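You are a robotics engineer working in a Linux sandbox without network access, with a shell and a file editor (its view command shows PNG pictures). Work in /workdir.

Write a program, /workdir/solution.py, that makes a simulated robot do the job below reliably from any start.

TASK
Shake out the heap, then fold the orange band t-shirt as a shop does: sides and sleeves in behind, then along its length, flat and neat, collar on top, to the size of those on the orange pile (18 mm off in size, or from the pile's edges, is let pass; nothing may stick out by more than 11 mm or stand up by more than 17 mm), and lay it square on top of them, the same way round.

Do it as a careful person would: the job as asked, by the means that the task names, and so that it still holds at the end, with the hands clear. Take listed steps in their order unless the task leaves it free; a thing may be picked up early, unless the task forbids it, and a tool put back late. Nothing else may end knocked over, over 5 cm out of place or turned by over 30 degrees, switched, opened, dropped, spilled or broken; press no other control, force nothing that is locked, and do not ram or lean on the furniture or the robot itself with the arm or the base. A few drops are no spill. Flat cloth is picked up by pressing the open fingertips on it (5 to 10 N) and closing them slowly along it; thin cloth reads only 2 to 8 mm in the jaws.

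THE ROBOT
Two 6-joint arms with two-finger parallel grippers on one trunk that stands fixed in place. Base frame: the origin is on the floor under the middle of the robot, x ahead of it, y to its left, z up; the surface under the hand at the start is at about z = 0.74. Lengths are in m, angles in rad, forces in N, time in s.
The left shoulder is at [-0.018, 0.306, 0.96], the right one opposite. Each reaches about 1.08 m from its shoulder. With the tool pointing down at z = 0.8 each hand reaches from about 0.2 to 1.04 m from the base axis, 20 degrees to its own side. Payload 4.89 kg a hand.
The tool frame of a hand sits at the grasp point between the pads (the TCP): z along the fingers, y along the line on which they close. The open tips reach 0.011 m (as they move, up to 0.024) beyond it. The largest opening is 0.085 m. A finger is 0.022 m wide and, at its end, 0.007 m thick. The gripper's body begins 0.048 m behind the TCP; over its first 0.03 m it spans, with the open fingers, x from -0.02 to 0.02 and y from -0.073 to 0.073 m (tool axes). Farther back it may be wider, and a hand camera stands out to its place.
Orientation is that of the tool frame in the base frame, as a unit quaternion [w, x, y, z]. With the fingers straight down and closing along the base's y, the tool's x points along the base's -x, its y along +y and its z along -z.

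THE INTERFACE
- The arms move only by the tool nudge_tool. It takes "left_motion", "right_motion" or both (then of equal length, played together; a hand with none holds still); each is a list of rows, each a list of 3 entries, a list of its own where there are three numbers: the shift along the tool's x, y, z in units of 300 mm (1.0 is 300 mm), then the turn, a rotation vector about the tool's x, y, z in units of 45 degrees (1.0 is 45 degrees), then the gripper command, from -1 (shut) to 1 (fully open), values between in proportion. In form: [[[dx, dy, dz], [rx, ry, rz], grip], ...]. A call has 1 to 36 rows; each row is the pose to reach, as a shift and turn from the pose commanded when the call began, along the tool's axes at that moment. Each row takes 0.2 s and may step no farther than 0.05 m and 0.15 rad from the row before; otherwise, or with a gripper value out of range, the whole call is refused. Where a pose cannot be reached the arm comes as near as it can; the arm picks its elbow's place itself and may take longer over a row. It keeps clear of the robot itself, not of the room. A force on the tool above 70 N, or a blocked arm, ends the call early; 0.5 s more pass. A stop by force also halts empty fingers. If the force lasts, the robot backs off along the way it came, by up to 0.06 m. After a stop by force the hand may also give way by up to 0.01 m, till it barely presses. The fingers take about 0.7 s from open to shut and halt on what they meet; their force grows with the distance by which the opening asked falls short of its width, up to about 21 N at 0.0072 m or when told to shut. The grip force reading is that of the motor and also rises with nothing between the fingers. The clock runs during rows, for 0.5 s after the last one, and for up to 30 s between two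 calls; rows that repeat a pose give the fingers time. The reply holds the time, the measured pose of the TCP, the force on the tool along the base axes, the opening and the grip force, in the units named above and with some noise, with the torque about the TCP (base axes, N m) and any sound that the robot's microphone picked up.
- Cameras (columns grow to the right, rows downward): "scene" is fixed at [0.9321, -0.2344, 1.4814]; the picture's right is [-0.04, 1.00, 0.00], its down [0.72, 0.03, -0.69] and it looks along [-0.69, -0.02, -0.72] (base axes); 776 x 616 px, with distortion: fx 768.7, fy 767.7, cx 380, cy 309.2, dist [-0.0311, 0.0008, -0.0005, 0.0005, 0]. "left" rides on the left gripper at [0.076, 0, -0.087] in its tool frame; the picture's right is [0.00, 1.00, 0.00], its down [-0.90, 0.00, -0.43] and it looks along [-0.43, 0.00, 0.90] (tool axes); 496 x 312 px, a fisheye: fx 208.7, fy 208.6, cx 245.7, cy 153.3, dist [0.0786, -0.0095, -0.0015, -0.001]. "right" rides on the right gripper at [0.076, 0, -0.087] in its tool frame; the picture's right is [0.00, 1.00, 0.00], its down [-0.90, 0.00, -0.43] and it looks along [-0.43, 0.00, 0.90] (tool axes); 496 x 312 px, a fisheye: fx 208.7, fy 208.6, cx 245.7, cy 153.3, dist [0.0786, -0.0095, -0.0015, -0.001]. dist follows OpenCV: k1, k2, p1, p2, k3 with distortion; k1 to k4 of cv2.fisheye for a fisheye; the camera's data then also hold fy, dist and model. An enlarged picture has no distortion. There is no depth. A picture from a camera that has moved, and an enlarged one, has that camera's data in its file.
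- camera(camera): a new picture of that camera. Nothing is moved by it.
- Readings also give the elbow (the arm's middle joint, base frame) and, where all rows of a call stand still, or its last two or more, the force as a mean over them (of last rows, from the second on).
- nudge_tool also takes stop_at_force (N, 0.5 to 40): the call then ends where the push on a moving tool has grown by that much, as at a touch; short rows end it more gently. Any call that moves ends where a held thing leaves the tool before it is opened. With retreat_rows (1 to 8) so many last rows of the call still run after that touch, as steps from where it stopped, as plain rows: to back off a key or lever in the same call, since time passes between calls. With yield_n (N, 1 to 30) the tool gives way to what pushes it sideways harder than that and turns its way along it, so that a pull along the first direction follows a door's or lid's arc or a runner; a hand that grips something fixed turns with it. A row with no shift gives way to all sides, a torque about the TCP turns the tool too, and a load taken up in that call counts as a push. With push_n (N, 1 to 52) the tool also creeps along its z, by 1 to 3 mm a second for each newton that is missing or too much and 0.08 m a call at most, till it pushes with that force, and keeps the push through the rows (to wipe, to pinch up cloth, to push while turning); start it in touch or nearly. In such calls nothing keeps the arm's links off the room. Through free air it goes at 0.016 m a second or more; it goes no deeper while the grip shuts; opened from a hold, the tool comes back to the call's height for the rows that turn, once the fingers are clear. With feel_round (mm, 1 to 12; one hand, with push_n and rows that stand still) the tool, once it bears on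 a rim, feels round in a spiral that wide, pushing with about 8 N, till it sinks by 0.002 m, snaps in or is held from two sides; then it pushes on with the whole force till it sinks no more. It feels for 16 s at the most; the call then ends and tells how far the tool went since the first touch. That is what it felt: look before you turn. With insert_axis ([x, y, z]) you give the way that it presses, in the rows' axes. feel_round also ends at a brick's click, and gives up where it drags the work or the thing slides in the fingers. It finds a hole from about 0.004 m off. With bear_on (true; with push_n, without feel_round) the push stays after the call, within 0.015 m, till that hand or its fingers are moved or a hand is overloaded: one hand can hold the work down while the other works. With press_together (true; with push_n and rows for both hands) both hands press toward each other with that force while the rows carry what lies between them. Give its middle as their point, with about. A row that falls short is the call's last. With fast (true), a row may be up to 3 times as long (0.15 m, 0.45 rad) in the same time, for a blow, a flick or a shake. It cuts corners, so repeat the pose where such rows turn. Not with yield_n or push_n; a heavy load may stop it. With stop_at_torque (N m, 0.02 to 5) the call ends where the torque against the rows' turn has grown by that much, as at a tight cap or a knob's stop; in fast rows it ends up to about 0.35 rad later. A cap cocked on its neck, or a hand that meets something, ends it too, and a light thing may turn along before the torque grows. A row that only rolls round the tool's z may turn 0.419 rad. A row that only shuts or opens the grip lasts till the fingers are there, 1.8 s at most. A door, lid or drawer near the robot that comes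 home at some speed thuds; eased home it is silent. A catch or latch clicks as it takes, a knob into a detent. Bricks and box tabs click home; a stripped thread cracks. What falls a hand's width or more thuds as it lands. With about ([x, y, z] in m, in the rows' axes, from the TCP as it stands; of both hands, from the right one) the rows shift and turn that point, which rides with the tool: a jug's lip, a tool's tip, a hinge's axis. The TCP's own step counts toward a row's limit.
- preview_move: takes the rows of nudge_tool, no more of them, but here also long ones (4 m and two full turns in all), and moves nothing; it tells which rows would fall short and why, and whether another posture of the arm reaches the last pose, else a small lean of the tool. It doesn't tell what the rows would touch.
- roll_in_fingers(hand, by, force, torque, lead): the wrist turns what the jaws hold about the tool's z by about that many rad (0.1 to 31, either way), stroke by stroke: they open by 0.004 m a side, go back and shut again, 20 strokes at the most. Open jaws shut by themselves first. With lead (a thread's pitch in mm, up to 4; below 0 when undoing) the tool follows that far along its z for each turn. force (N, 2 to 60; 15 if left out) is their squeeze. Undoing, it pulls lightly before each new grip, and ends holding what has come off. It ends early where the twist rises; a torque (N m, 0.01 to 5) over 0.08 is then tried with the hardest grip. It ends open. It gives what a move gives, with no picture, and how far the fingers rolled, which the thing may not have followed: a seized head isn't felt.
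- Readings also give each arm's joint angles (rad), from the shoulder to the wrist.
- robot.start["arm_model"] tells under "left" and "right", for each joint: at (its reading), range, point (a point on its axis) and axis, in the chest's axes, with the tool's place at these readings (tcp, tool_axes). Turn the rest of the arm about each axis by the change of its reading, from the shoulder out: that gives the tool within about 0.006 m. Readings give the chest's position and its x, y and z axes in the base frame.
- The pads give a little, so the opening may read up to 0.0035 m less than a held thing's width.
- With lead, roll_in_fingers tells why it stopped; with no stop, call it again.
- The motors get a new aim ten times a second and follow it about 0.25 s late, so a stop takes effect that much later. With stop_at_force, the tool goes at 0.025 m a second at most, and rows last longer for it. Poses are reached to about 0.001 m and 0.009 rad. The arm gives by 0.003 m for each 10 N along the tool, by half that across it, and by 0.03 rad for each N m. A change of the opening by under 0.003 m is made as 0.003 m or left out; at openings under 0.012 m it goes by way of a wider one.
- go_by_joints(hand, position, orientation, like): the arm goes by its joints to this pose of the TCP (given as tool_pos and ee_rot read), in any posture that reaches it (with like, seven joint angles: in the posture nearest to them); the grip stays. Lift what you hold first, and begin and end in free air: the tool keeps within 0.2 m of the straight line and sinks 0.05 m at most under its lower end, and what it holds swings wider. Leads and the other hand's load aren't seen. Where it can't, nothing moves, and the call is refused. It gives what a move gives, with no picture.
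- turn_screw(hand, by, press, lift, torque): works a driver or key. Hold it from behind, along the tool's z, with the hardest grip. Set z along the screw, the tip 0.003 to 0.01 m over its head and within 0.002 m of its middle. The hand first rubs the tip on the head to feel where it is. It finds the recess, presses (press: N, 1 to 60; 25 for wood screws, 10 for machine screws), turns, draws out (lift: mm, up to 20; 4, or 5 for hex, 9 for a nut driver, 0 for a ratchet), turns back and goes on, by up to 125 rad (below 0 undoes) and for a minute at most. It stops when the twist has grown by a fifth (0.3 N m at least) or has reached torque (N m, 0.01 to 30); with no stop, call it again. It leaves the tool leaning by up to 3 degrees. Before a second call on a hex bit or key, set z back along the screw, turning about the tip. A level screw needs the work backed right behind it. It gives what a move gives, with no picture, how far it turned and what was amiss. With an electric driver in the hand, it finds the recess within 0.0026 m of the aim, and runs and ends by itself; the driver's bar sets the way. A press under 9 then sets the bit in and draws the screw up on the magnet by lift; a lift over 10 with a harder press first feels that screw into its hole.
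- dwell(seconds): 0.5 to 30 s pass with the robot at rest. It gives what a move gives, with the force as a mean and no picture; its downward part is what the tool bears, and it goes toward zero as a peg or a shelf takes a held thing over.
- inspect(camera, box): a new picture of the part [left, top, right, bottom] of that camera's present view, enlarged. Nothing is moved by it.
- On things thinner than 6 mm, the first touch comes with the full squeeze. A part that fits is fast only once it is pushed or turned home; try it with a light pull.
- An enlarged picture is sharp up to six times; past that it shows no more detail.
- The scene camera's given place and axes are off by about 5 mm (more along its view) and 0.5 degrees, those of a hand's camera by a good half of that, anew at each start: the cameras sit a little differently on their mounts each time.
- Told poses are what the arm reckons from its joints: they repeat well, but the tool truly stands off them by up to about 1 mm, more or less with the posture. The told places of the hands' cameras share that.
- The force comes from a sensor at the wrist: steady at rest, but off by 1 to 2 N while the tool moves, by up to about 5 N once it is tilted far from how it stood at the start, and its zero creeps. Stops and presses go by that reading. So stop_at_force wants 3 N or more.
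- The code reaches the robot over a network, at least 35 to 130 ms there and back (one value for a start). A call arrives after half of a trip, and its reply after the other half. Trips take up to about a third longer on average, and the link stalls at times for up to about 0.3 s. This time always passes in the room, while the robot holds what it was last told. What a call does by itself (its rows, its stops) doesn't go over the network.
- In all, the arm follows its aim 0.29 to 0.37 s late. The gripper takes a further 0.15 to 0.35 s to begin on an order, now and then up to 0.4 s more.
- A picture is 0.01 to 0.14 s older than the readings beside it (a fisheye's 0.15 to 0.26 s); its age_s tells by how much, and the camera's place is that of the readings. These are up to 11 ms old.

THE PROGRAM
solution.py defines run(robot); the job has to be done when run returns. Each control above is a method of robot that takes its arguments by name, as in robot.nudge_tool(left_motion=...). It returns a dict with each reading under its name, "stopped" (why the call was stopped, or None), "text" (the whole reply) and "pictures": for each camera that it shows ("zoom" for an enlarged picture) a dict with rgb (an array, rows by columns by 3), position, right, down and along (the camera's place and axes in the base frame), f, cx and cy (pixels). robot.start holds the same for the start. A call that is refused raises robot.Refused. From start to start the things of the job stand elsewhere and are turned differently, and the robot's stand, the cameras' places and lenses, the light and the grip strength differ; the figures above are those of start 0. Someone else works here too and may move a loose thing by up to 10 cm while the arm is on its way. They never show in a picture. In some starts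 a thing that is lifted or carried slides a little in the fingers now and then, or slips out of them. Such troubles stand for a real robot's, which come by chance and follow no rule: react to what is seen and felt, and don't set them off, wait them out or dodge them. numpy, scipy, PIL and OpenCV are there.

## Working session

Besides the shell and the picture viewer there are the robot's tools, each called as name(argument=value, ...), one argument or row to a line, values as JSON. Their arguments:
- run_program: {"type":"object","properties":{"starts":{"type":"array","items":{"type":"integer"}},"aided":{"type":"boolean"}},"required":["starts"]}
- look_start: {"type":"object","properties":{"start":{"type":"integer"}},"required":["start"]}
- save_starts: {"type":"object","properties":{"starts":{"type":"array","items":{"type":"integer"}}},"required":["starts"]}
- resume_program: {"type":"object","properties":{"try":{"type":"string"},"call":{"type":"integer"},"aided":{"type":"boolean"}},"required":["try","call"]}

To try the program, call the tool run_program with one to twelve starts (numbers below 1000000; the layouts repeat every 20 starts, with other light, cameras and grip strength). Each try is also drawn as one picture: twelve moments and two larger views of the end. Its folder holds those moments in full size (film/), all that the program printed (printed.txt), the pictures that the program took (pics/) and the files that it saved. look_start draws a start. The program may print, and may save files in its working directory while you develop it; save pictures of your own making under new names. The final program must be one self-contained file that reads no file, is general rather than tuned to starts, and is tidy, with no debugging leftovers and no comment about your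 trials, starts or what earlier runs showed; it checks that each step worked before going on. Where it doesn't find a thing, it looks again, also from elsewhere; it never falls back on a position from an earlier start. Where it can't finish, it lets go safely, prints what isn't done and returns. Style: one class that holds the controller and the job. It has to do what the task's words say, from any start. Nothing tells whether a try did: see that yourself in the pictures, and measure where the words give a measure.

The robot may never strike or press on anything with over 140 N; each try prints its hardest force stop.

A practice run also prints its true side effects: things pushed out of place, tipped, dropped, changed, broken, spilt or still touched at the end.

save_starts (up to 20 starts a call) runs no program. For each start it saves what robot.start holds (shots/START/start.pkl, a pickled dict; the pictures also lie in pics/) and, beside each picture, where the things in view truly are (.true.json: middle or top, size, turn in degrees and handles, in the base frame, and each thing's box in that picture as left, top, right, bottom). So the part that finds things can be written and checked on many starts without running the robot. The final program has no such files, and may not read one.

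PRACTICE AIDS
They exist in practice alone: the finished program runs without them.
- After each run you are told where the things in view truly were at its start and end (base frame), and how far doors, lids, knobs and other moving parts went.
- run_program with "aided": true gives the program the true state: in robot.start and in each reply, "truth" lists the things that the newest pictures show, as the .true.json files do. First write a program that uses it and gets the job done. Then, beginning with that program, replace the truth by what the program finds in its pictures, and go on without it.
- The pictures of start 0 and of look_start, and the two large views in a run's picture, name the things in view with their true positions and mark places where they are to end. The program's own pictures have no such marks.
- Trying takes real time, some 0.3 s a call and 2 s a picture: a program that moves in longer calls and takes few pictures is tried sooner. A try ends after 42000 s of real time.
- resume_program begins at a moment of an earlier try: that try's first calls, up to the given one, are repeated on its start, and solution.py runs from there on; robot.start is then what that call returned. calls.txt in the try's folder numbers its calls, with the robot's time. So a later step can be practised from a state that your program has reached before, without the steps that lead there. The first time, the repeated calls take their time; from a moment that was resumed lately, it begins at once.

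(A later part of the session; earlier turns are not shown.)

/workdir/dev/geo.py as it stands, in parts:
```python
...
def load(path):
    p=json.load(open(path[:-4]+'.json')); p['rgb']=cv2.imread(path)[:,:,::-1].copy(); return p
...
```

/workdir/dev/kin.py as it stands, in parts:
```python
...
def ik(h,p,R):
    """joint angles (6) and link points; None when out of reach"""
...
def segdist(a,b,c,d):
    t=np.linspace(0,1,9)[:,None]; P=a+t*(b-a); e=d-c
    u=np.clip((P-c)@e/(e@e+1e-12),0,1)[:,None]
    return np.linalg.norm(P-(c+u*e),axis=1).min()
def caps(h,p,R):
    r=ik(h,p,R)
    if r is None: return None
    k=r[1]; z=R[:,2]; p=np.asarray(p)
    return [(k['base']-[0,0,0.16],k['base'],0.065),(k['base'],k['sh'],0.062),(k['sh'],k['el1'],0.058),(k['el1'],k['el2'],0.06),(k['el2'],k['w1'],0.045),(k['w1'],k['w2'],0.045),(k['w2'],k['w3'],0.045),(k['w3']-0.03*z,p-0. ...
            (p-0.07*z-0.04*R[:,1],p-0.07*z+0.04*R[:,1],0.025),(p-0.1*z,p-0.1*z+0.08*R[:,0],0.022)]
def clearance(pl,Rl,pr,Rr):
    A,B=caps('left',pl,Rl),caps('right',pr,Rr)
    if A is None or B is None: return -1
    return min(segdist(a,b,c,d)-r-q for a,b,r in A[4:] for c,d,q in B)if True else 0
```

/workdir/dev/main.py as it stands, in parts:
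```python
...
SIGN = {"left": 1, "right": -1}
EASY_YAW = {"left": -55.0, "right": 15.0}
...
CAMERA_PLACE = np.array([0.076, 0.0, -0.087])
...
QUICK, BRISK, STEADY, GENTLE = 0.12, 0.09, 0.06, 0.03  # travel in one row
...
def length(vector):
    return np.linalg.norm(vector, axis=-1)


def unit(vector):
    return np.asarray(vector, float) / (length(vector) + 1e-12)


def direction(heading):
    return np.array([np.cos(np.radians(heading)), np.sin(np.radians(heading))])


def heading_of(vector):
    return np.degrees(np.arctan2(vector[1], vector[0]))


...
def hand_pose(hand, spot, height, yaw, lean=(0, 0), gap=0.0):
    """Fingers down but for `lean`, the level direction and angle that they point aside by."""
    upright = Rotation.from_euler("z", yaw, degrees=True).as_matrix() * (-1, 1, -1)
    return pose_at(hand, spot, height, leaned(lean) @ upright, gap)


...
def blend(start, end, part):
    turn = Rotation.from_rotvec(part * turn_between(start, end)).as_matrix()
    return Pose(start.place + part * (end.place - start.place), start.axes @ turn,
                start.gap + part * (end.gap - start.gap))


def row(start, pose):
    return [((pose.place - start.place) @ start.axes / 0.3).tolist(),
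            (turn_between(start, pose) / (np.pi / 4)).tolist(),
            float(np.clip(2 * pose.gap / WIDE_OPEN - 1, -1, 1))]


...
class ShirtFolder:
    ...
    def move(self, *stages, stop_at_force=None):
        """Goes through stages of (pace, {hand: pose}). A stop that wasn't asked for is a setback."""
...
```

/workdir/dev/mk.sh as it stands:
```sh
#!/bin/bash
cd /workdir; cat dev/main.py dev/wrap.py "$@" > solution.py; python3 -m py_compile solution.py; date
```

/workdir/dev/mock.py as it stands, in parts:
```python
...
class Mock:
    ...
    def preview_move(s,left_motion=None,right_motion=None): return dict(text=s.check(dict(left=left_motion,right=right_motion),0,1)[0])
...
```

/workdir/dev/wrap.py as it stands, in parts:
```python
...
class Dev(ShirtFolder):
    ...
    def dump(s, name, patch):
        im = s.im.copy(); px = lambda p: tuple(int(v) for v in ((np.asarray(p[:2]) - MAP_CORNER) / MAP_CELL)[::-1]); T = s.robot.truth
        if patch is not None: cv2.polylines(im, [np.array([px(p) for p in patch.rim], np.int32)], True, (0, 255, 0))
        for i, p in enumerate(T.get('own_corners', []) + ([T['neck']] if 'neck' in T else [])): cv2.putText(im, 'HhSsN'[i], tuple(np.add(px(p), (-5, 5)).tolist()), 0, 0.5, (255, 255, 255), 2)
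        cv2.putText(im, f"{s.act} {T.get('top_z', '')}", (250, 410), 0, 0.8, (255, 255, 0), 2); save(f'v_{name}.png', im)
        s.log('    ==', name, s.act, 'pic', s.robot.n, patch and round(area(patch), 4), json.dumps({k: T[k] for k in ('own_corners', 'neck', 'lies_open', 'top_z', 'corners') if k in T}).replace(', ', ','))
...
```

View /workdir/dev/o.png

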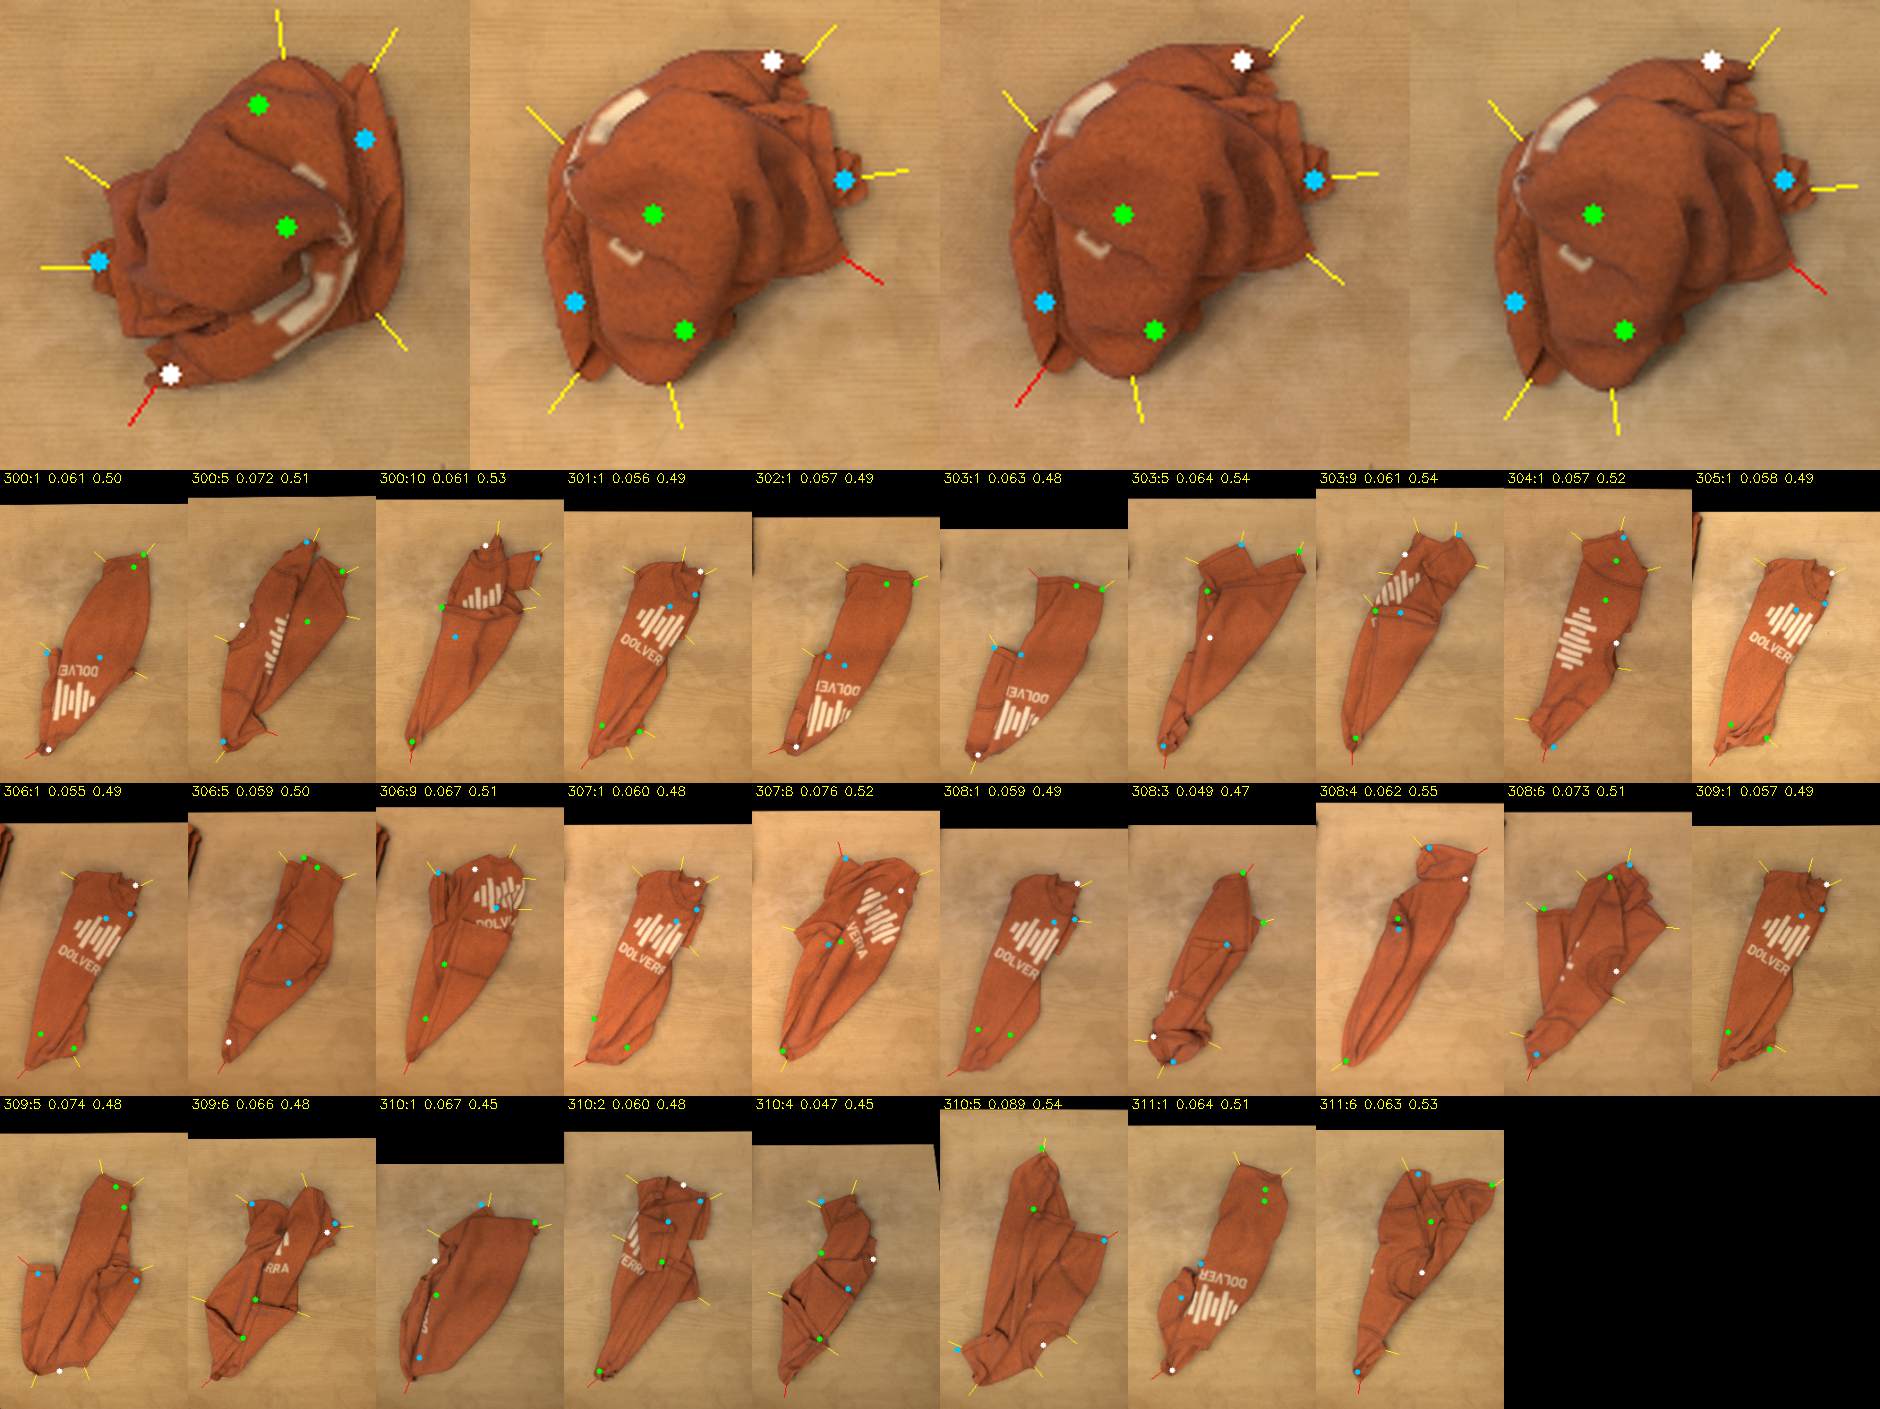

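```bash
cd /workdir && cat > dev/t7.py <<'E'
import sys,numpy as np,itertools; sys.path.insert(0,'/workdir/dev')
from main import *; import kin
def best(pl,pr,h,yl=0,yr=0):
    b=(-1,)
    L=[(l,hand_pose('left',pl,h,yl,l)) for l in itertools.product((-20,0,20),(0,-20,-40,-60,-75))]
    R=[(l,hand_pose('right',pr,h,yr,l)) for l in itertools.product((-20,0,30),(0,20,40,60))]
    for (a,A),(c,B) in itertools.product(L,R):
        k=kin.clearance(A.place,A.axes,B.place,B.axes)
        if k>b[0]: b=(round(k,3),a,c)
    return b
for x in (0.62,0.66):
  for y,h in ((-0.5,0.48),(-0.45,0.48),(-0.4,0.48),(-0.3,0.48),(-0.2,0.48),(-0.4,0.38),(-0.3,0.28),(-0.2,0.18),(-0.1,0.1)):
    print(x,y,h,best((x-0.155,y),(x+0.155,y),h))
E
python3 dev/t7.py
```

```text
0.62 -0.5 0.48 (np.float64(0.113), (-20, -75), (30, 20))
0.62 -0.45 0.48 (np.float64(0.129), (-20, -75), (30, 40))
0.62 -0.4 0.48 (np.float64(0.151), (-20, -75), (30, 40))
0.62 -0.3 0.48 (np.float64(0.17), (0, -75), (30, 40))
0.62 -0.2 0.48 (np.float64(0.195), (20, -75), (30, 60))
0.62 -0.4 0.38 (np.float64(0.151), (-20, -75), (30, 40))
0.62 -0.3 0.28 (np.float64(0.19), (-20, -75), (0, 20))
0.62 -0.2 0.18 (np.float64(0.238), (-20, -75), (-20, 40))
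0.62 -0.1 0.1 (np.float64(0.286), (20, -75), (-20, 60))
0.66 -0.5 0.48 (np.float64(0.113), (0, -75), (30, 20))
0.66 -0.45 0.48 (np.float64(0.136), (-20, -75), (30, 40))
0.66 -0.4 0.48 (np.float64(0.151), (-20, -75), (30, 40))
0.66 -0.3 0.48 (np.float64(0.172), (0, -75), (30, 60))
0.66 -0.2 0.48 (np.float64(0.203), (20, -75), (30, 60))
0.66 -0.4 0.38 (np.float64(0.165), (-20, -75), (30, 60))
0.66 -0.3 0.28 (np.float64(0.199), (-20, -75), (0, 40))
0.66 -0.2 0.18 (np.float64(0.242), (20, -75), (0, 40))
0.66 -0.1 0.1 (np.float64(0.28), (20, -75), (-20, 60))
```

```bash
cd /workdir && ls runs/009_start300 | head -30; sed -n 60,66p runs/009_start300/calls.txt | cut -c1-400; grep -B1 -h "meet the other\|blocked" runs/009_start3*/log.txt | grep -v "^--" | grep -v "prev" | grep "^#" | cut -c1-190 | head -40;  grep -h "^    !" runs/009_start3*/log.txt | grep -v "force on the tool\|meet the other" | cut -c1-250 | sort | uniq -c | sort -rn | head
```

```text
calls.txt
film
film.png
log.txt
pics
printed.txt
solution.py
v_0.png
v_1.png
v_10.png
v_11.png
v_2.png
v_3.png
v_4.png
v_5.png
v_6.png
v_7.png
v_8.png
v_9.png
60 109.9 s inspect
61 110.0 s inspect
62 110.2 s preview_move
63 112.4 s nudge_tool
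64 114.3 s nudge_tool
65 114.4 s inspect
66 114.6 s inspect
#63 [5421] t=112.4 nudg pinch<pinch_pair(9)  l [0.462,-0.212,0.856] F[0.1,0.7,0.8] w0.04 | r [0.926,-0.441,0.842] F[-0.1,-0.3,-0.1] w0.04
#103 [9454] t=186.3 nudg pinch<pinch_pair(8)  l [0.448,-0.202,0.845] F[0.3,-0.1,-0.3] w0.046 | r [0.918,-0.438,0.842] F[-0.3,0.1,-0.4] w0.0464
#97 [9168] t=182.9 nudg pinch<pinch_pair(8) STOP l [0.434,-0.076,0.903] F[0.6,-0.2,-0.4] w0.0401 | r [0.81,-0.28,1.0] F[-1.4,0.1,0.5] w0.0396
#102 [9181] t=186.9 nudg pinch<pinch_pair(8)  l [0.414,-0.157,0.867] F[0.6,0.5,-0.4] w0.0403 | r [0.855,-0.291,0.897] F[-0.9,0.0,0.2] w0.0403
#103 [9184] t=187.8 nudg hover<survey(5)  l [0.414,-0.156,0.867] F[0.8,0.4,-0.6] w0.0403 | r [0.855,-0.291,0.897] F[-0.7,-0.3,0.2] w0.0403
#104 [9186] t=188.8 nudg hover<survey(5)  l [0.414,-0.156,0.867] F[0.9,0.4,-0.7] w0.0403 | r [0.855,-0.291,0.897] F[-0.6,-0.2,-0.1] w0.0403
#105 [9189] t=189.7 nudg hover<survey(5)  l [0.414,-0.156,0.867] F[1.2,0.2,-0.8] w0.0403 | r [0.855,-0.291,0.897] F[-0.8,-0.6,-0.1] w0.0403
#106 [9191] t=190.7 nudg hover<survey(5)  l [0.414,-0.156,0.867] F[1.0,0.5,-0.5] w0.0403 | r [0.855,-0.291,0.897] F[-0.7,-0.3,0.0] w0.0403
#107 [9195] t=191.7 nudg hover<survey(5)  l [0.414,-0.156,0.867] F[0.8,0.7,-0.2] w0.0403 | r [0.855,-0.291,0.897] F[-0.9,-0.4,0.2] w0.0403
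#108 [9197] t=192.6 nudg hover<survey(5)  l [0.414,-0.156,0.867] F[0.5,0.4,-0.8] w0.0403 | r [0.855,-0.291,0.897] F[-0.6,-0.5,0.2] w0.0403
#109 [9200] t=193.6 nudg hover<survey(5)  l [0.414,-0.156,0.867] F[0.8,0.6,-0.9] w0.0403 | r [0.855,-0.291,0.897] F[-1.0,-0.3,-0.2] w0.0403
#110 [9202] t=194.5 nudg hover<survey(5)  l [0.414,-0.156,0.867] F[1.1,0.4,-0.5] w0.0403 | r [0.855,-0.291,0.897] F[-0.8,-0.4,0.0] w0.0403
#111 [9205] t=195.5 nudg hover<survey(5)  l [0.414,-0.156,0.867] F[0.8,0.8,-0.5] w0.0403 | r [0.855,-0.291,0.897] F[-0.7,-0.4,0.0] w0.0403
#112 [9208] t=196.4 nudg hover<survey(5)  l [0.414,-0.156,0.867] F[1.3,0.4,-0.4] w0.0403 | r [0.855,-0.291,0.897] F[-0.7,-0.1,-0.4] w0.0403
#23 [820] t=30.2 nudg pinch<pinch_pair(9)  l [0.506,-0.222,0.851] F[-0.5,-0.7,-0.1] w0.0465 | r [0.928,-0.453,0.852] F[0.2,0.7,1.2] w0.0465
#103 [9369] t=196.2 nudg pinch<pinch_pair(9)  l [0.468,-0.216,0.851] F[-0.1,-0.1,0.6] w0.04 | r [0.919,-0.451,0.842] F[0.5,-0.4,0.2] w0.0403
#108 [9388] t=201.1 nudg pinch<pinch_pair(9)  l [0.467,-0.216,0.85] F[-0.1,0.6,0.0] w0.0403 | r [0.921,-0.452,0.845] F[0.2,-0.3,0.5] w0.04
#68 [5324] t=103.5 nudg pinch<pinch_pair(8)  l [0.476,-0.214,0.853] F[0.9,-0.1,0.2] w0.0399 | r [0.927,-0.457,0.843] F[1.2,0.0,0.0] w0.0399
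#73 [5346] t=107.5 nudg pinch<pinch_pair(8)  l [0.476,-0.215,0.852] F[-0.2,-0.3,0.3] w0.0399 | r [0.927,-0.458,0.844] F[0.8,0.7,0.1] w0.0399
#112 [8468] t=174.6 nudg pinch<pinch_pair(8) STOP l [0.463,-0.103,0.915] F[1.3,-0.6,0.2] w0.0407 | r [0.789,-0.249,1.025] F[1.0,-0.8,0.5] w0.0399
#73 [7406] t=135.4 nudg pinch<pinch_pair(8) STOP l [0.506,-0.127,0.893] F[0.9,-3.1,-0.6] w0.0456 | r [0.852,-0.41,0.974] F[3.1,-0.6,-2.1] w0.0461
#78 [7429] t=141.0 nudg pinch<pinch_pair(8)  l [0.509,-0.216,0.857] F[0.5,-0.4,-0.5] w0.0456 | r [0.914,-0.452,0.86] F[0.9,0.0,0.2] w0.0461
#83 [7451] t=146.8 nudg pinch<pinch_pair(8)  l [0.508,-0.22,0.854] F[0.0,0.0,-0.6] w0.0456 | r [0.916,-0.459,0.86] F[0.7,0.4,-0.1] w0.0463
#88 [7470] t=151.6 nudg pinch<pinch_pair(8) STOP l [0.507,-0.119,0.898] F[1.4,-3.0,-1.3] w0.0461 | r [0.846,-0.404,0.984] F[2.5,-0.3,-0.5] w0.0461
#93 [7488] t=155.7 nudg pinch<pinch_pair(8)  l [0.508,-0.219,0.854] F[0.0,0.2,-0.5] w0.0463 | r [0.918,-0.459,0.853] F[0.3,-0.1,0.3] w0.0456
#62 [4594] t=91.8 nudg pinch<pinch_pair(8)  l [0.418,-0.294,0.844] F[0.4,-0.3,0.0] w0.0404 | r [0.85,-0.469,0.853] F[-0.6,0.9,0.5] w0.0404
#63 [4597] t=92.8 nudg hover<survey(5)  l [0.42,-0.291,0.851] F[0.2,0.2,-0.4] w0.0404 | r [0.823,-0.439,0.923] F[-0.1,0.0,0.5] w0.0404
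#64 [4602] t=93.7 nudg hover<survey(5)  l [0.424,-0.264,0.899] F[0.2,-0.4,-0.2] w0.0404 | r [0.823,-0.439,0.923] F[-0.1,0.7,0.5] w0.0404
#71 [4626] t=98.6 nudg pinch<pinch_pair(8)  l [0.419,-0.294,0.843] F[0.4,0.4,0.1] w0.0396 | r [0.852,-0.471,0.85] F[-0.1,0.2,1.3] w0.04
#72 [4634] t=100.5 nudg hover<survey(5)  l [0.42,-0.29,0.848] F[0.5,-0.1,-0.1] w0.0396 | r [0.825,-0.442,0.921] F[0.4,-0.6,1.4] w0.04
#73 [4637] t=101.5 nudg hover<survey(5)  l [0.424,-0.264,0.895] F[0.3,-0.2,-0.1] w0.0396 | r [0.824,-0.442,0.92] F[0.8,0.3,0.7] w0.04
#80 [4660] t=105.7 nudg pinch<pinch_pair(8)  l [0.419,-0.294,0.843] F[0.1,0.1,0.3] w0.0404 | r [0.852,-0.47,0.851] F[-0.2,0.6,0.7] w0.0404
#81 [4665] t=106.7 nudg hover<survey(5)  l [0.42,-0.29,0.85] F[0.6,-0.3,0.0] w0.0404 | r [0.824,-0.44,0.921] F[-0.4,1.3,0.6] w0.0404
#82 [4668] t=107.7 nudg hover<survey(5)  l [0.424,-0.263,0.898] F[0.3,-0.1,-0.1] w0.0404 | r [0.824,-0.44,0.921] F[-0.4,0.0,0.6] w0.0404
#89 [4693] t=112.2 nudg pinch<pinch_pair(8)  l [0.421,-0.296,0.843] F[0.5,0.2,0.1] w0.0404 | r [0.85,-0.47,0.853] F[-0.6,-0.1,1.0] w0.0396
#90 [4699] t=113.2 nudg hover<survey(5)  l [0.422,-0.292,0.85] F[-0.1,0.0,-0.2] w0.0404 | r [0.823,-0.44,0.922] F[-0.4,0.2,-0.1] w0.0396
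```

```bash
cd /workdir && cat > dev/p2.py <<'E'

def run(robot):
    import pickle, re, kin
    d = Dev(robot); rng = np.random.default_rng(d.k); out = []
    d.move((QUICK, {'left': hand_pose('left', (0.5, 0.3), 0.3, -30, gap=0.04), 'right': hand_pose('right', (0.5, -0.55), 0.3, 0, gap=0.04)}))
    for i in range(130):
        near = 'left' if rng.random() < 0.75 else 'right'; far = 'right' if near == 'left' else 'left'; s = SIGN[near]
        h = rng.choice([0.01, 0.05, 0.1, 0.3, 0.5]); y = rng.uniform(-0.6, -0.1) if s > 0 else rng.uniform(-0.2, 0.05); gap = rng.choice([0.0, 0.045])
        xn = rng.uniform(0.3, 0.65); xf = min(0.95, xn + rng.uniform(0.0, 0.45))
        F = hand_pose(far, (xf, y), h, EASY_YAW[far] + rng.uniform(-90, 90), rng.uniform(-15, 15, 2), gap)
        yaw = EASY_YAW[near] + rng.uniform(-90, 90); lean = np.array([rng.uniform(-20, 20), -s * rng.uniform(0, 45)])
        A = hand_pose(near, (xn, y + s * 0.45), h, yaw, lean, gap); B = A._replace(place=A.place + (0, -s * 0.5, 0))
        if kin.ik(near, A.place, A.axes) is None or kin.ik(far, F.place, F.axes) is None: continue
        P = [blend(A, B, t) for t in np.linspace(0, 1, 26)]
        t = robot.preview_move(**{near + '_motion': [row(d.aim[near], p) for p in P], far + '_motion': [row(d.aim[far], F) for p in P]})['text']
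        out.append((near, [tuple(p) for p in P], tuple(F), t))
    pickle.dump(out, open('probe.pkl', 'wb'))
E
./dev/mk.sh dev/p2.py
```

```text
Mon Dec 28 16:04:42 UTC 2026
```

run_program(
  starts=[260,261,262],
  aided=true,
)

```text
start 260: the program ran to its end; ended at 15 s after 131 calls; force stops 0; side effects: none; picture: runs/010_start260/film.png
truly, at the start (base frame, m): orange band t-shirt middle [0.519, -0.33, 0.775], its own corners (two of the hem, then the upper outer ends) [[0.438, -0.325, 0.742], [0.514, -0.307, 0.741], [0.536, -0.428, 0.741], [0.458, -0.257, 0.743]], the middle of its top edge [0.61, -0.382, 0.741], 17% lying open; folded orange t-shirt middle [0.42, -0.708, 0.771], turned -90.0 degrees; folded orange t-shirt middle [0.429, -0.705, 0.75], turned -93.0 degrees; red patch plug middle [0.317, 0.031, 0.747], turned -100.0 degrees; red patch plug middle [0.317, 0.059, 0.747], turned -134.0 degrees; red patch lead middle [0.45, 0.046, 0.743]
truly, at the end (base frame, m): orange band t-shirt middle [0.519, -0.33, 0.775], its own corners (two of the hem, then the upper outer ends) [[0.438, -0.325, 0.742], [0.514, -0.307, 0.741], [0.536, -0.428, 0.741], [0.458, -0.257, 0.743]], the middle of its top edge [0.61, -0.382, 0.741], 17% lying open; folded orange t-shirt middle [0.42, -0.708, 0.771], turned -90.0 degrees; folded orange t-shirt middle [0.429, -0.705, 0.75], turned -93.0 degrees; red patch lead middle [0.45, 0.046, 0.743]; yellow patch plug middle [0.657, -0.781, 0.747], turned -101.0 degrees; red patch plug middle [0.317, 0.059, 0.747], turned -134.0 degrees; yellow patch plug middle [0.657, -0.809, 0.747], turned -167.0 degrees

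start 261: the program ran to its end; ended at 8 s after 131 calls; force stops 0; side effects: none; picture: runs/010_start261/film.png
truly, at the start (base frame, m): orange band t-shirt middle [0.502, -0.35, 0.775], its own corners (two of the hem, then the upper outer ends) [[0.582, -0.354, 0.742], [0.506, -0.373, 0.741], [0.485, -0.252, 0.741], [0.562, -0.423, 0.743]], the middle of its top edge [0.41, -0.297, 0.741], 17% lying open; red patch lead middle [0.45, 0.046, 0.743]; folded orange t-shirt middle [0.45, -0.665, 0.771], turned -83.0 degrees; folded orange t-shirt middle [0.462, -0.655, 0.75], turned -86.0 degrees; red patch plug middle [0.317, 0.031, 0.747], turned -100.0 degrees; red patch plug middle [0.317, 0.059, 0.747], turned -134.0 degrees
truly, at the end (base frame, m): orange band t-shirt middle [0.502, -0.35, 0.775], its own corners (two of the hem, then the upper outer ends) [[0.582, -0.354, 0.742], [0.506, -0.373, 0.741], [0.485, -0.252, 0.741], [0.562, -0.423, 0.743]], the middle of its top edge [0.41, -0.297, 0.741], 17% lying open; folded orange t-shirt middle [0.45, -0.665, 0.771], turned -83.0 degrees; folded orange t-shirt middle [0.462, -0.655, 0.75], turned -86.0 degrees; red patch lead middle [0.45, 0.046, 0.743]; yellow patch plug middle [0.657, -0.781, 0.747], turned -101.0 degrees; red patch plug middle [0.317, 0.059, 0.747], turned -134.0 degrees; yellow patch plug middle [0.657, -0.809, 0.747], turned -167.0 degrees

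start 262: the program ran to its end; ended at 10 s after 130 calls; force stops 0; side effects: none; picture: runs/010_start262/film.png
truly, at the start (base frame, m): orange band t-shirt middle [0.519, -0.33, 0.775], its own corners (two of the hem, then the upper outer ends) [[0.438, -0.325, 0.742], [0.514, -0.307, 0.741], [0.536, -0.428, 0.741], [0.458, -0.257, 0.743]], the middle of its top edge [0.61, -0.382, 0.741], 17% lying open; folded orange t-shirt middle [0.438, -0.624, 0.771], turned -90.0 degrees; folded orange t-shirt middle [0.447, -0.621, 0.75], turned -93.0 degrees; red patch plug middle [0.317, 0.031, 0.747], turned -100.0 degrees; red patch plug middle [0.317, 0.059, 0.747], turned -134.0 degrees; red patch lead middle [0.45, 0.046, 0.743]
truly, at the end (base frame, m): orange band t-shirt middle [0.519, -0.33, 0.775], its own corners (two of the hem, then the upper outer ends) [[0.438, -0.325, 0.742], [0.514, -0.307, 0.741], [0.536, -0.428, 0.741], [0.458, -0.257, 0.743]], the middle of its top edge [0.61, -0.382, 0.741], 17% lying open; folded orange t-shirt middle [0.438, -0.624, 0.771], turned -90.0 degrees; folded orange t-shirt middle [0.447, -0.621, 0.75], turned -93.0 degrees; red patch lead middle [0.45, 0.046, 0.743]; yellow patch plug middle [0.657, -0.781, 0.747], turned -101.0 degrees; red patch plug middle [0.317, 0.059, 0.747], turned -134.0 degrees; yellow patch plug middle [0.657, -0.809, 0.747], turned -167.0 degrees; red patch plug middle [0.317, 0.031, 0.747], turned -100.0 degrees
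```

```bash
cd /workdir && cat > dev/t8.py <<'E'
import sys,pickle,glob,re,collections,numpy as np; sys.path.insert(0,'/workdir/dev')
import kin
from main import Pose
D=[x for f in sorted(glob.glob('/workdir/runs/010_start*/probe.pkl')) for x in pickle.load(open(f,'rb'))]
why=collections.Counter(); B=[]; OK=[]
for near,P,F,t in D:
    m=re.search(near+r' hand would fall short: row (\d+)[^(]*\(row \d+: ([^;]*);',t); far='right' if near=='left' else 'left'
    if far+' hand would fall short: row 1' in t: why['far1 '+re.search(far+r' hand would[^(]*\(row \d+: ([^;]*);',t)[1]]+=1; continue
    k=int(m[1])-1 if m else 26; why[(m[2] if m else 'ok')+(' row1' if k==0 else '')]+=1
    def cl(i):
        a={near:P[i],far:F}; return kin.clearance(*a['left'][:2],*a['right'][:2])
    if k>0: OK.append((near,P[k-1],F))
    if m and k>0 and 'other arm' in m[2]:
        A,C=kin.caps(near,*P[k][:2]),kin.caps(far,*F[:2])
        if A is None: continue
        r=min((kin.segdist(a,b,c,d)-r-q,i,j) for i,(a,b,r) in enumerate(A) for j,(c,d,q) in enumerate(C)); B.append((r,near,P[k],F))
    elif m and k>0 and 'other' not in m[2]: print(near,m[2],np.round(P[k][0],2),np.round(P[k][1][:,2],2),(lambda q:None if q is None else np.round(q[0],2))(kin.ik(near,*P[k][:2])))
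print(why)
g=collections.defaultdict(list)
for (c,i,j),*_ in B: g[i,j].append(int(1000*c))
for k in sorted(g): print(k,sorted(g[k]))
pickle.dump((B,OK),open('/tmp/cl.pkl','wb'))
E
python3 dev/t8.py | tail -50 | cut -c1-260
```

```text
left joint 3 at its end (1 is at the shoulder) [ 0.63 -0.38  1.07] [ 0.19 -0.4  -0.9 ] None
left joint 3 at its end (1 is at the shoulder) [ 0.53 -0.28  1.27] [-0.05 -0.43 -0.9 ] None
left joint 3 at its end (1 is at the shoulder) [ 0.43 -0.47  1.28] [ 0.27 -0.67 -0.69] None
left joint 3 at its end (1 is at the shoulder) [ 0.58 -0.24  1.27] [-0.18 -0.54 -0.82] None
right the arm would meet the robot's body [ 0.36 -0.41  0.82] [ 0.19  0.2  -0.96] [-0.69 -0.21  2.78  2.59  1.29 -0.45]
left joint 3 at its end (1 is at the shoulder) [ 0.62 -0.05  1.26] [-0.05 -0.05 -1.  ] None
left joint 3 at its end (1 is at the shoulder) [ 0.65 -0.33  0.82] [-0.09 -0.22 -0.97] None
left joint 3 at its end (1 is at the shoulder) [ 0.35 -0.27  1.26] [-0.12 -0.13 -0.98] None
left joint 3 at its end (1 is at the shoulder) [ 0.56 -0.34  1.28] [-0.07 -0.63 -0.77] None
left joint 3 at its end (1 is at the shoulder) [ 0.56 -0.5   0.77] [-0.13 -0.64 -0.76] None
left joint 3 at its end (1 is at the shoulder) [ 0.56 -0.34  1.27] [ 0.23 -0.45 -0.86] None
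left joint 3 at its end (1 is at the shoulder) [ 0.61 -0.22  1.27] [ 0.11 -0.33 -0.94] None
left joint 3 at its end (1 is at the shoulder) [ 0.59 -0.36  0.77] [ 0.09 -0.01 -1.  ] None
right the arm would meet the robot's body [ 0.41 -0.35  0.81] [ 0.33  0.3  -0.89] [-0.51  0.02  2.79  2.97  1.13  0.36]
left joint 3 at its end (1 is at the shoulder) [ 0.34 -0.41  1.27] [ 0.24 -0.33 -0.91] None
left joint 3 at its end (1 is at the shoulder) [ 0.64 -0.44  1.06] [ 0.21 -0.65 -0.73] None
left joint 3 at its end (1 is at the shoulder) [ 0.58 -0.32  1.27] [ 0.06 -0.55 -0.83] None
left joint 3 at its end (1 is at the shoulder) [ 0.61 -0.27  1.28] [-0.04 -0.61 -0.79] None
left joint 3 at its end (1 is at the shoulder) [ 0.57 -0.3   1.06] [-0.2  -0.25 -0.95] None
left joint 3 at its end (1 is at the shoulder) [ 0.61 -0.27  1.27] [-0.14 -0.64 -0.75] None
left joint 3 at its end (1 is at the shoulder) [ 0.57 -0.18  1.27] [-0.14 -0.37 -0.92] None
left the arm would meet the robot's body [0.35 0.28 0.79] [ 0.1  -0.7  -0.71] [-0.65  0.12  2.78  2.45  0.9  -1.26]
left joint 3 at its end (1 is at the shoulder) [ 0.39 -0.21  1.27] [-0.27 -0.09 -0.96] None
left joint 3 at its end (1 is at the shoulder) [ 0.59 -0.32  1.07] [-0.31 -0.42 -0.85] None
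left joint 3 at its end (1 is at the shoulder) [ 0.61 -0.21  1.07] [-0.33 -0.21 -0.92] None
left joint 3 at its end (1 is at the shoulder) [ 0.53 -0.21  1.27] [-0.17 -0.35 -0.92] None
left joint 3 at its end (1 is at the shoulder) [ 0.57 -0.13  1.27] [-0.17 -0.23 -0.96] None
left joint 3 at its end (1 is at the shoulder) [0.63 0.05 1.27] [-0.24 -0.1  -0.97] None
left joint 3 at its end (1 is at the shoulder) [ 0.32 -0.5   0.77] [-0.09 -0.09 -0.99] None
Counter({'ok': 187, 'joint 3 at its end (1 is at the shoulder)': 99, 'the arm would meet the other arm': 88, "the arm would meet the robot's body row1": 7, "the arm would meet the robot's body": 7, 'the arm is stretched': 1})
(5, 1) [10]
(5, 2) [10, 16]
(6, 1) [7]
(6, 3) [26]
(7, 1) [10]
(7, 2) [-28, 13, 24]
(7, 3) [9, 10, 16, 19, 19, 24, 38]
(7, 4) [-4]
(7, 5) [-26, -23, -20, -18, -17, -15, -13, -9, -9, -9, -7, -4, -2, -2, -2, -2, -2, 1, 1, 2, 2, 5, 5, 8]
(7, 6) [-32, -32, -28, -20]
(7, 7) [-86, -84, -71, -67, -65, -61, -57, -49, -42, -37, -34, -31, -30, -21, -17]
(7, 8) [-39, -37]
(7, 9) [-60, -57, -57, -56, -56, -38, -38, -30]
(8, 2) [29]
(8, 3) [40]
(8, 5) [-17]
(8, 7) [-68, -67, -61, -53, -44, -42, -37]
(8, 8) [-38, -23]
(9, 2) [33]
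(9, 3) [1, 3, 21, 27, 33]
```

```bash
cd /workdir && cat > dev/t9.py <<'E'
import sys,pickle,numpy as np; sys.path.insert(0,'/workdir/dev')
from main import *
from scipy.spatial.distance import cdist
from scipy.optimize import minimize
B,OK=pickle.load(open('/tmp/cl.pkl','rb'))
def joints(hand,place,axes):
    side,fingers=SIGN[hand],axes[:,2]; base=np.array([0.06,0.42*side,0.96]); wrist=place-0.242*fingers
    swing=heading_of(wrist-base)+side*np.degrees(np.arcsin(min(1,0.134/length((wrist-base)[:2]))))
    ahead,aside=np.append(direction(swing),0),np.append(direction(swing+90),0)
    kn=wrist-0.1*unit(np.cross(fingers,aside)); far,high=(kn-base)@ahead,kn[2]-base[2]; r=min(np.hypot(far,high),0.816)
    tilt=np.arctan2(high,far)+np.arccos((r*r+0.425**2-0.392**2)/(0.85*r)); el=base+0.425*(np.cos(tilt)*ahead+(0,0,np.sin(tilt))); inner=-0.138*side*aside
    return np.array([base,base+inner,el+inner,el,base+far*ahead+(0,0,high),kn,wrist,place-0.07*fingers,place+axes@CAMERA_PLACE])
W=np.array([np.interp(np.concatenate([np.linspace(i,i+1,n,endpoint=False) for i,n in enumerate((2,9,3,9,2,2,4,1))]+[[8]]),range(9),e) for e in np.eye(9)]).T
def D(x):
    near,P,F=x; return cdist(W@joints(near,*P[:2]),W@joints('right' if near=='left' else 'left',*F[:2]))
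DB=np.array([D(b[1:]) for b in B]); DO=np.array([D(o) for o in OK])
def cl(Ds,r): q=W@r; return (Ds-q[:,None]-q[None]).min((1,2))
r0=np.array([.065,.065,.075,.07,.05,.05,.05,.045,.025])
f=lambda r:20*np.maximum(cl(DB,r)+0.012,0).sum()+np.maximum(-cl(DO,r),0).sum()+3*((r-r0)**2).sum()
r=minimize(f,r0,method='Powell').x; print(np.round(r,3))
for r in (r,np.round(r,2),np.array([.07,.07,.095,.095,.045,.045,.045,.045,.03])):
    print(np.sort(np.round(1000*cl(DB,r)))[-12:],np.sort(np.round(1000*cl(DO,r)))[:90:5])
E
python3 dev/t9.py
```

```text
[0.065 0.097 0.123 0.07  0.05  0.064 0.051 0.018 0.017]
[-13. -13. -12. -12. -12. -12. -12. -12. -11.  -7.  -4.  13.] [-71. -52. -43. -37. -31. -28. -26. -24. -23. -20. -19. -19. -18. -17.
 -17. -15. -14. -12.]
[-12. -12.  -9.  -9.  -8.  -8.  -8.  -8.  -6.  -2.  -2.  13.] [-67. -51. -39. -34. -29. -26. -23. -22. -20. -19. -18. -17. -16. -15.
 -14. -13. -12. -10.]
[ 3.  3.  5.  5.  5.  6.  6. 11. 12. 14. 18. 23.] [-78. -66. -56. -51. -48. -44. -37. -35. -30. -28. -21. -18. -14.  -9.
  -6.  -3.  -2.  -1.]
```

```bash
cd /workdir && wc -l dev/*.py
```

```text
   146 dev/base.py
    23 dev/d9.py
    20 dev/data.py
    13 dev/e1.py
    11 dev/e2.py
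    87 dev/e3.py
   214 dev/e4.py
    32 dev/geo.py
    39 dev/kin.py
    26 dev/lay.py
   791 dev/main.py
    75 dev/mock.py
    65 dev/mock0.py
    12 dev/p1.py
    17 dev/p2.py
    16 dev/sheet.py
    12 dev/sheet2.py
    18 dev/t1.py
    10 dev/t2.py
    18 dev/t3.py
    13 dev/t4.py
     8 dev/t5.py
    19 dev/t6.py
    13 dev/t7.py
    22 dev/t8.py
    22 dev/t9.py
    43 dev/tf.py
     8 dev/tile.py
    12 dev/tp.py
    14 dev/ts.py
    31 dev/tv.py
     3 dev/v1.py
    84 dev/wrap.py
  1937 total
```

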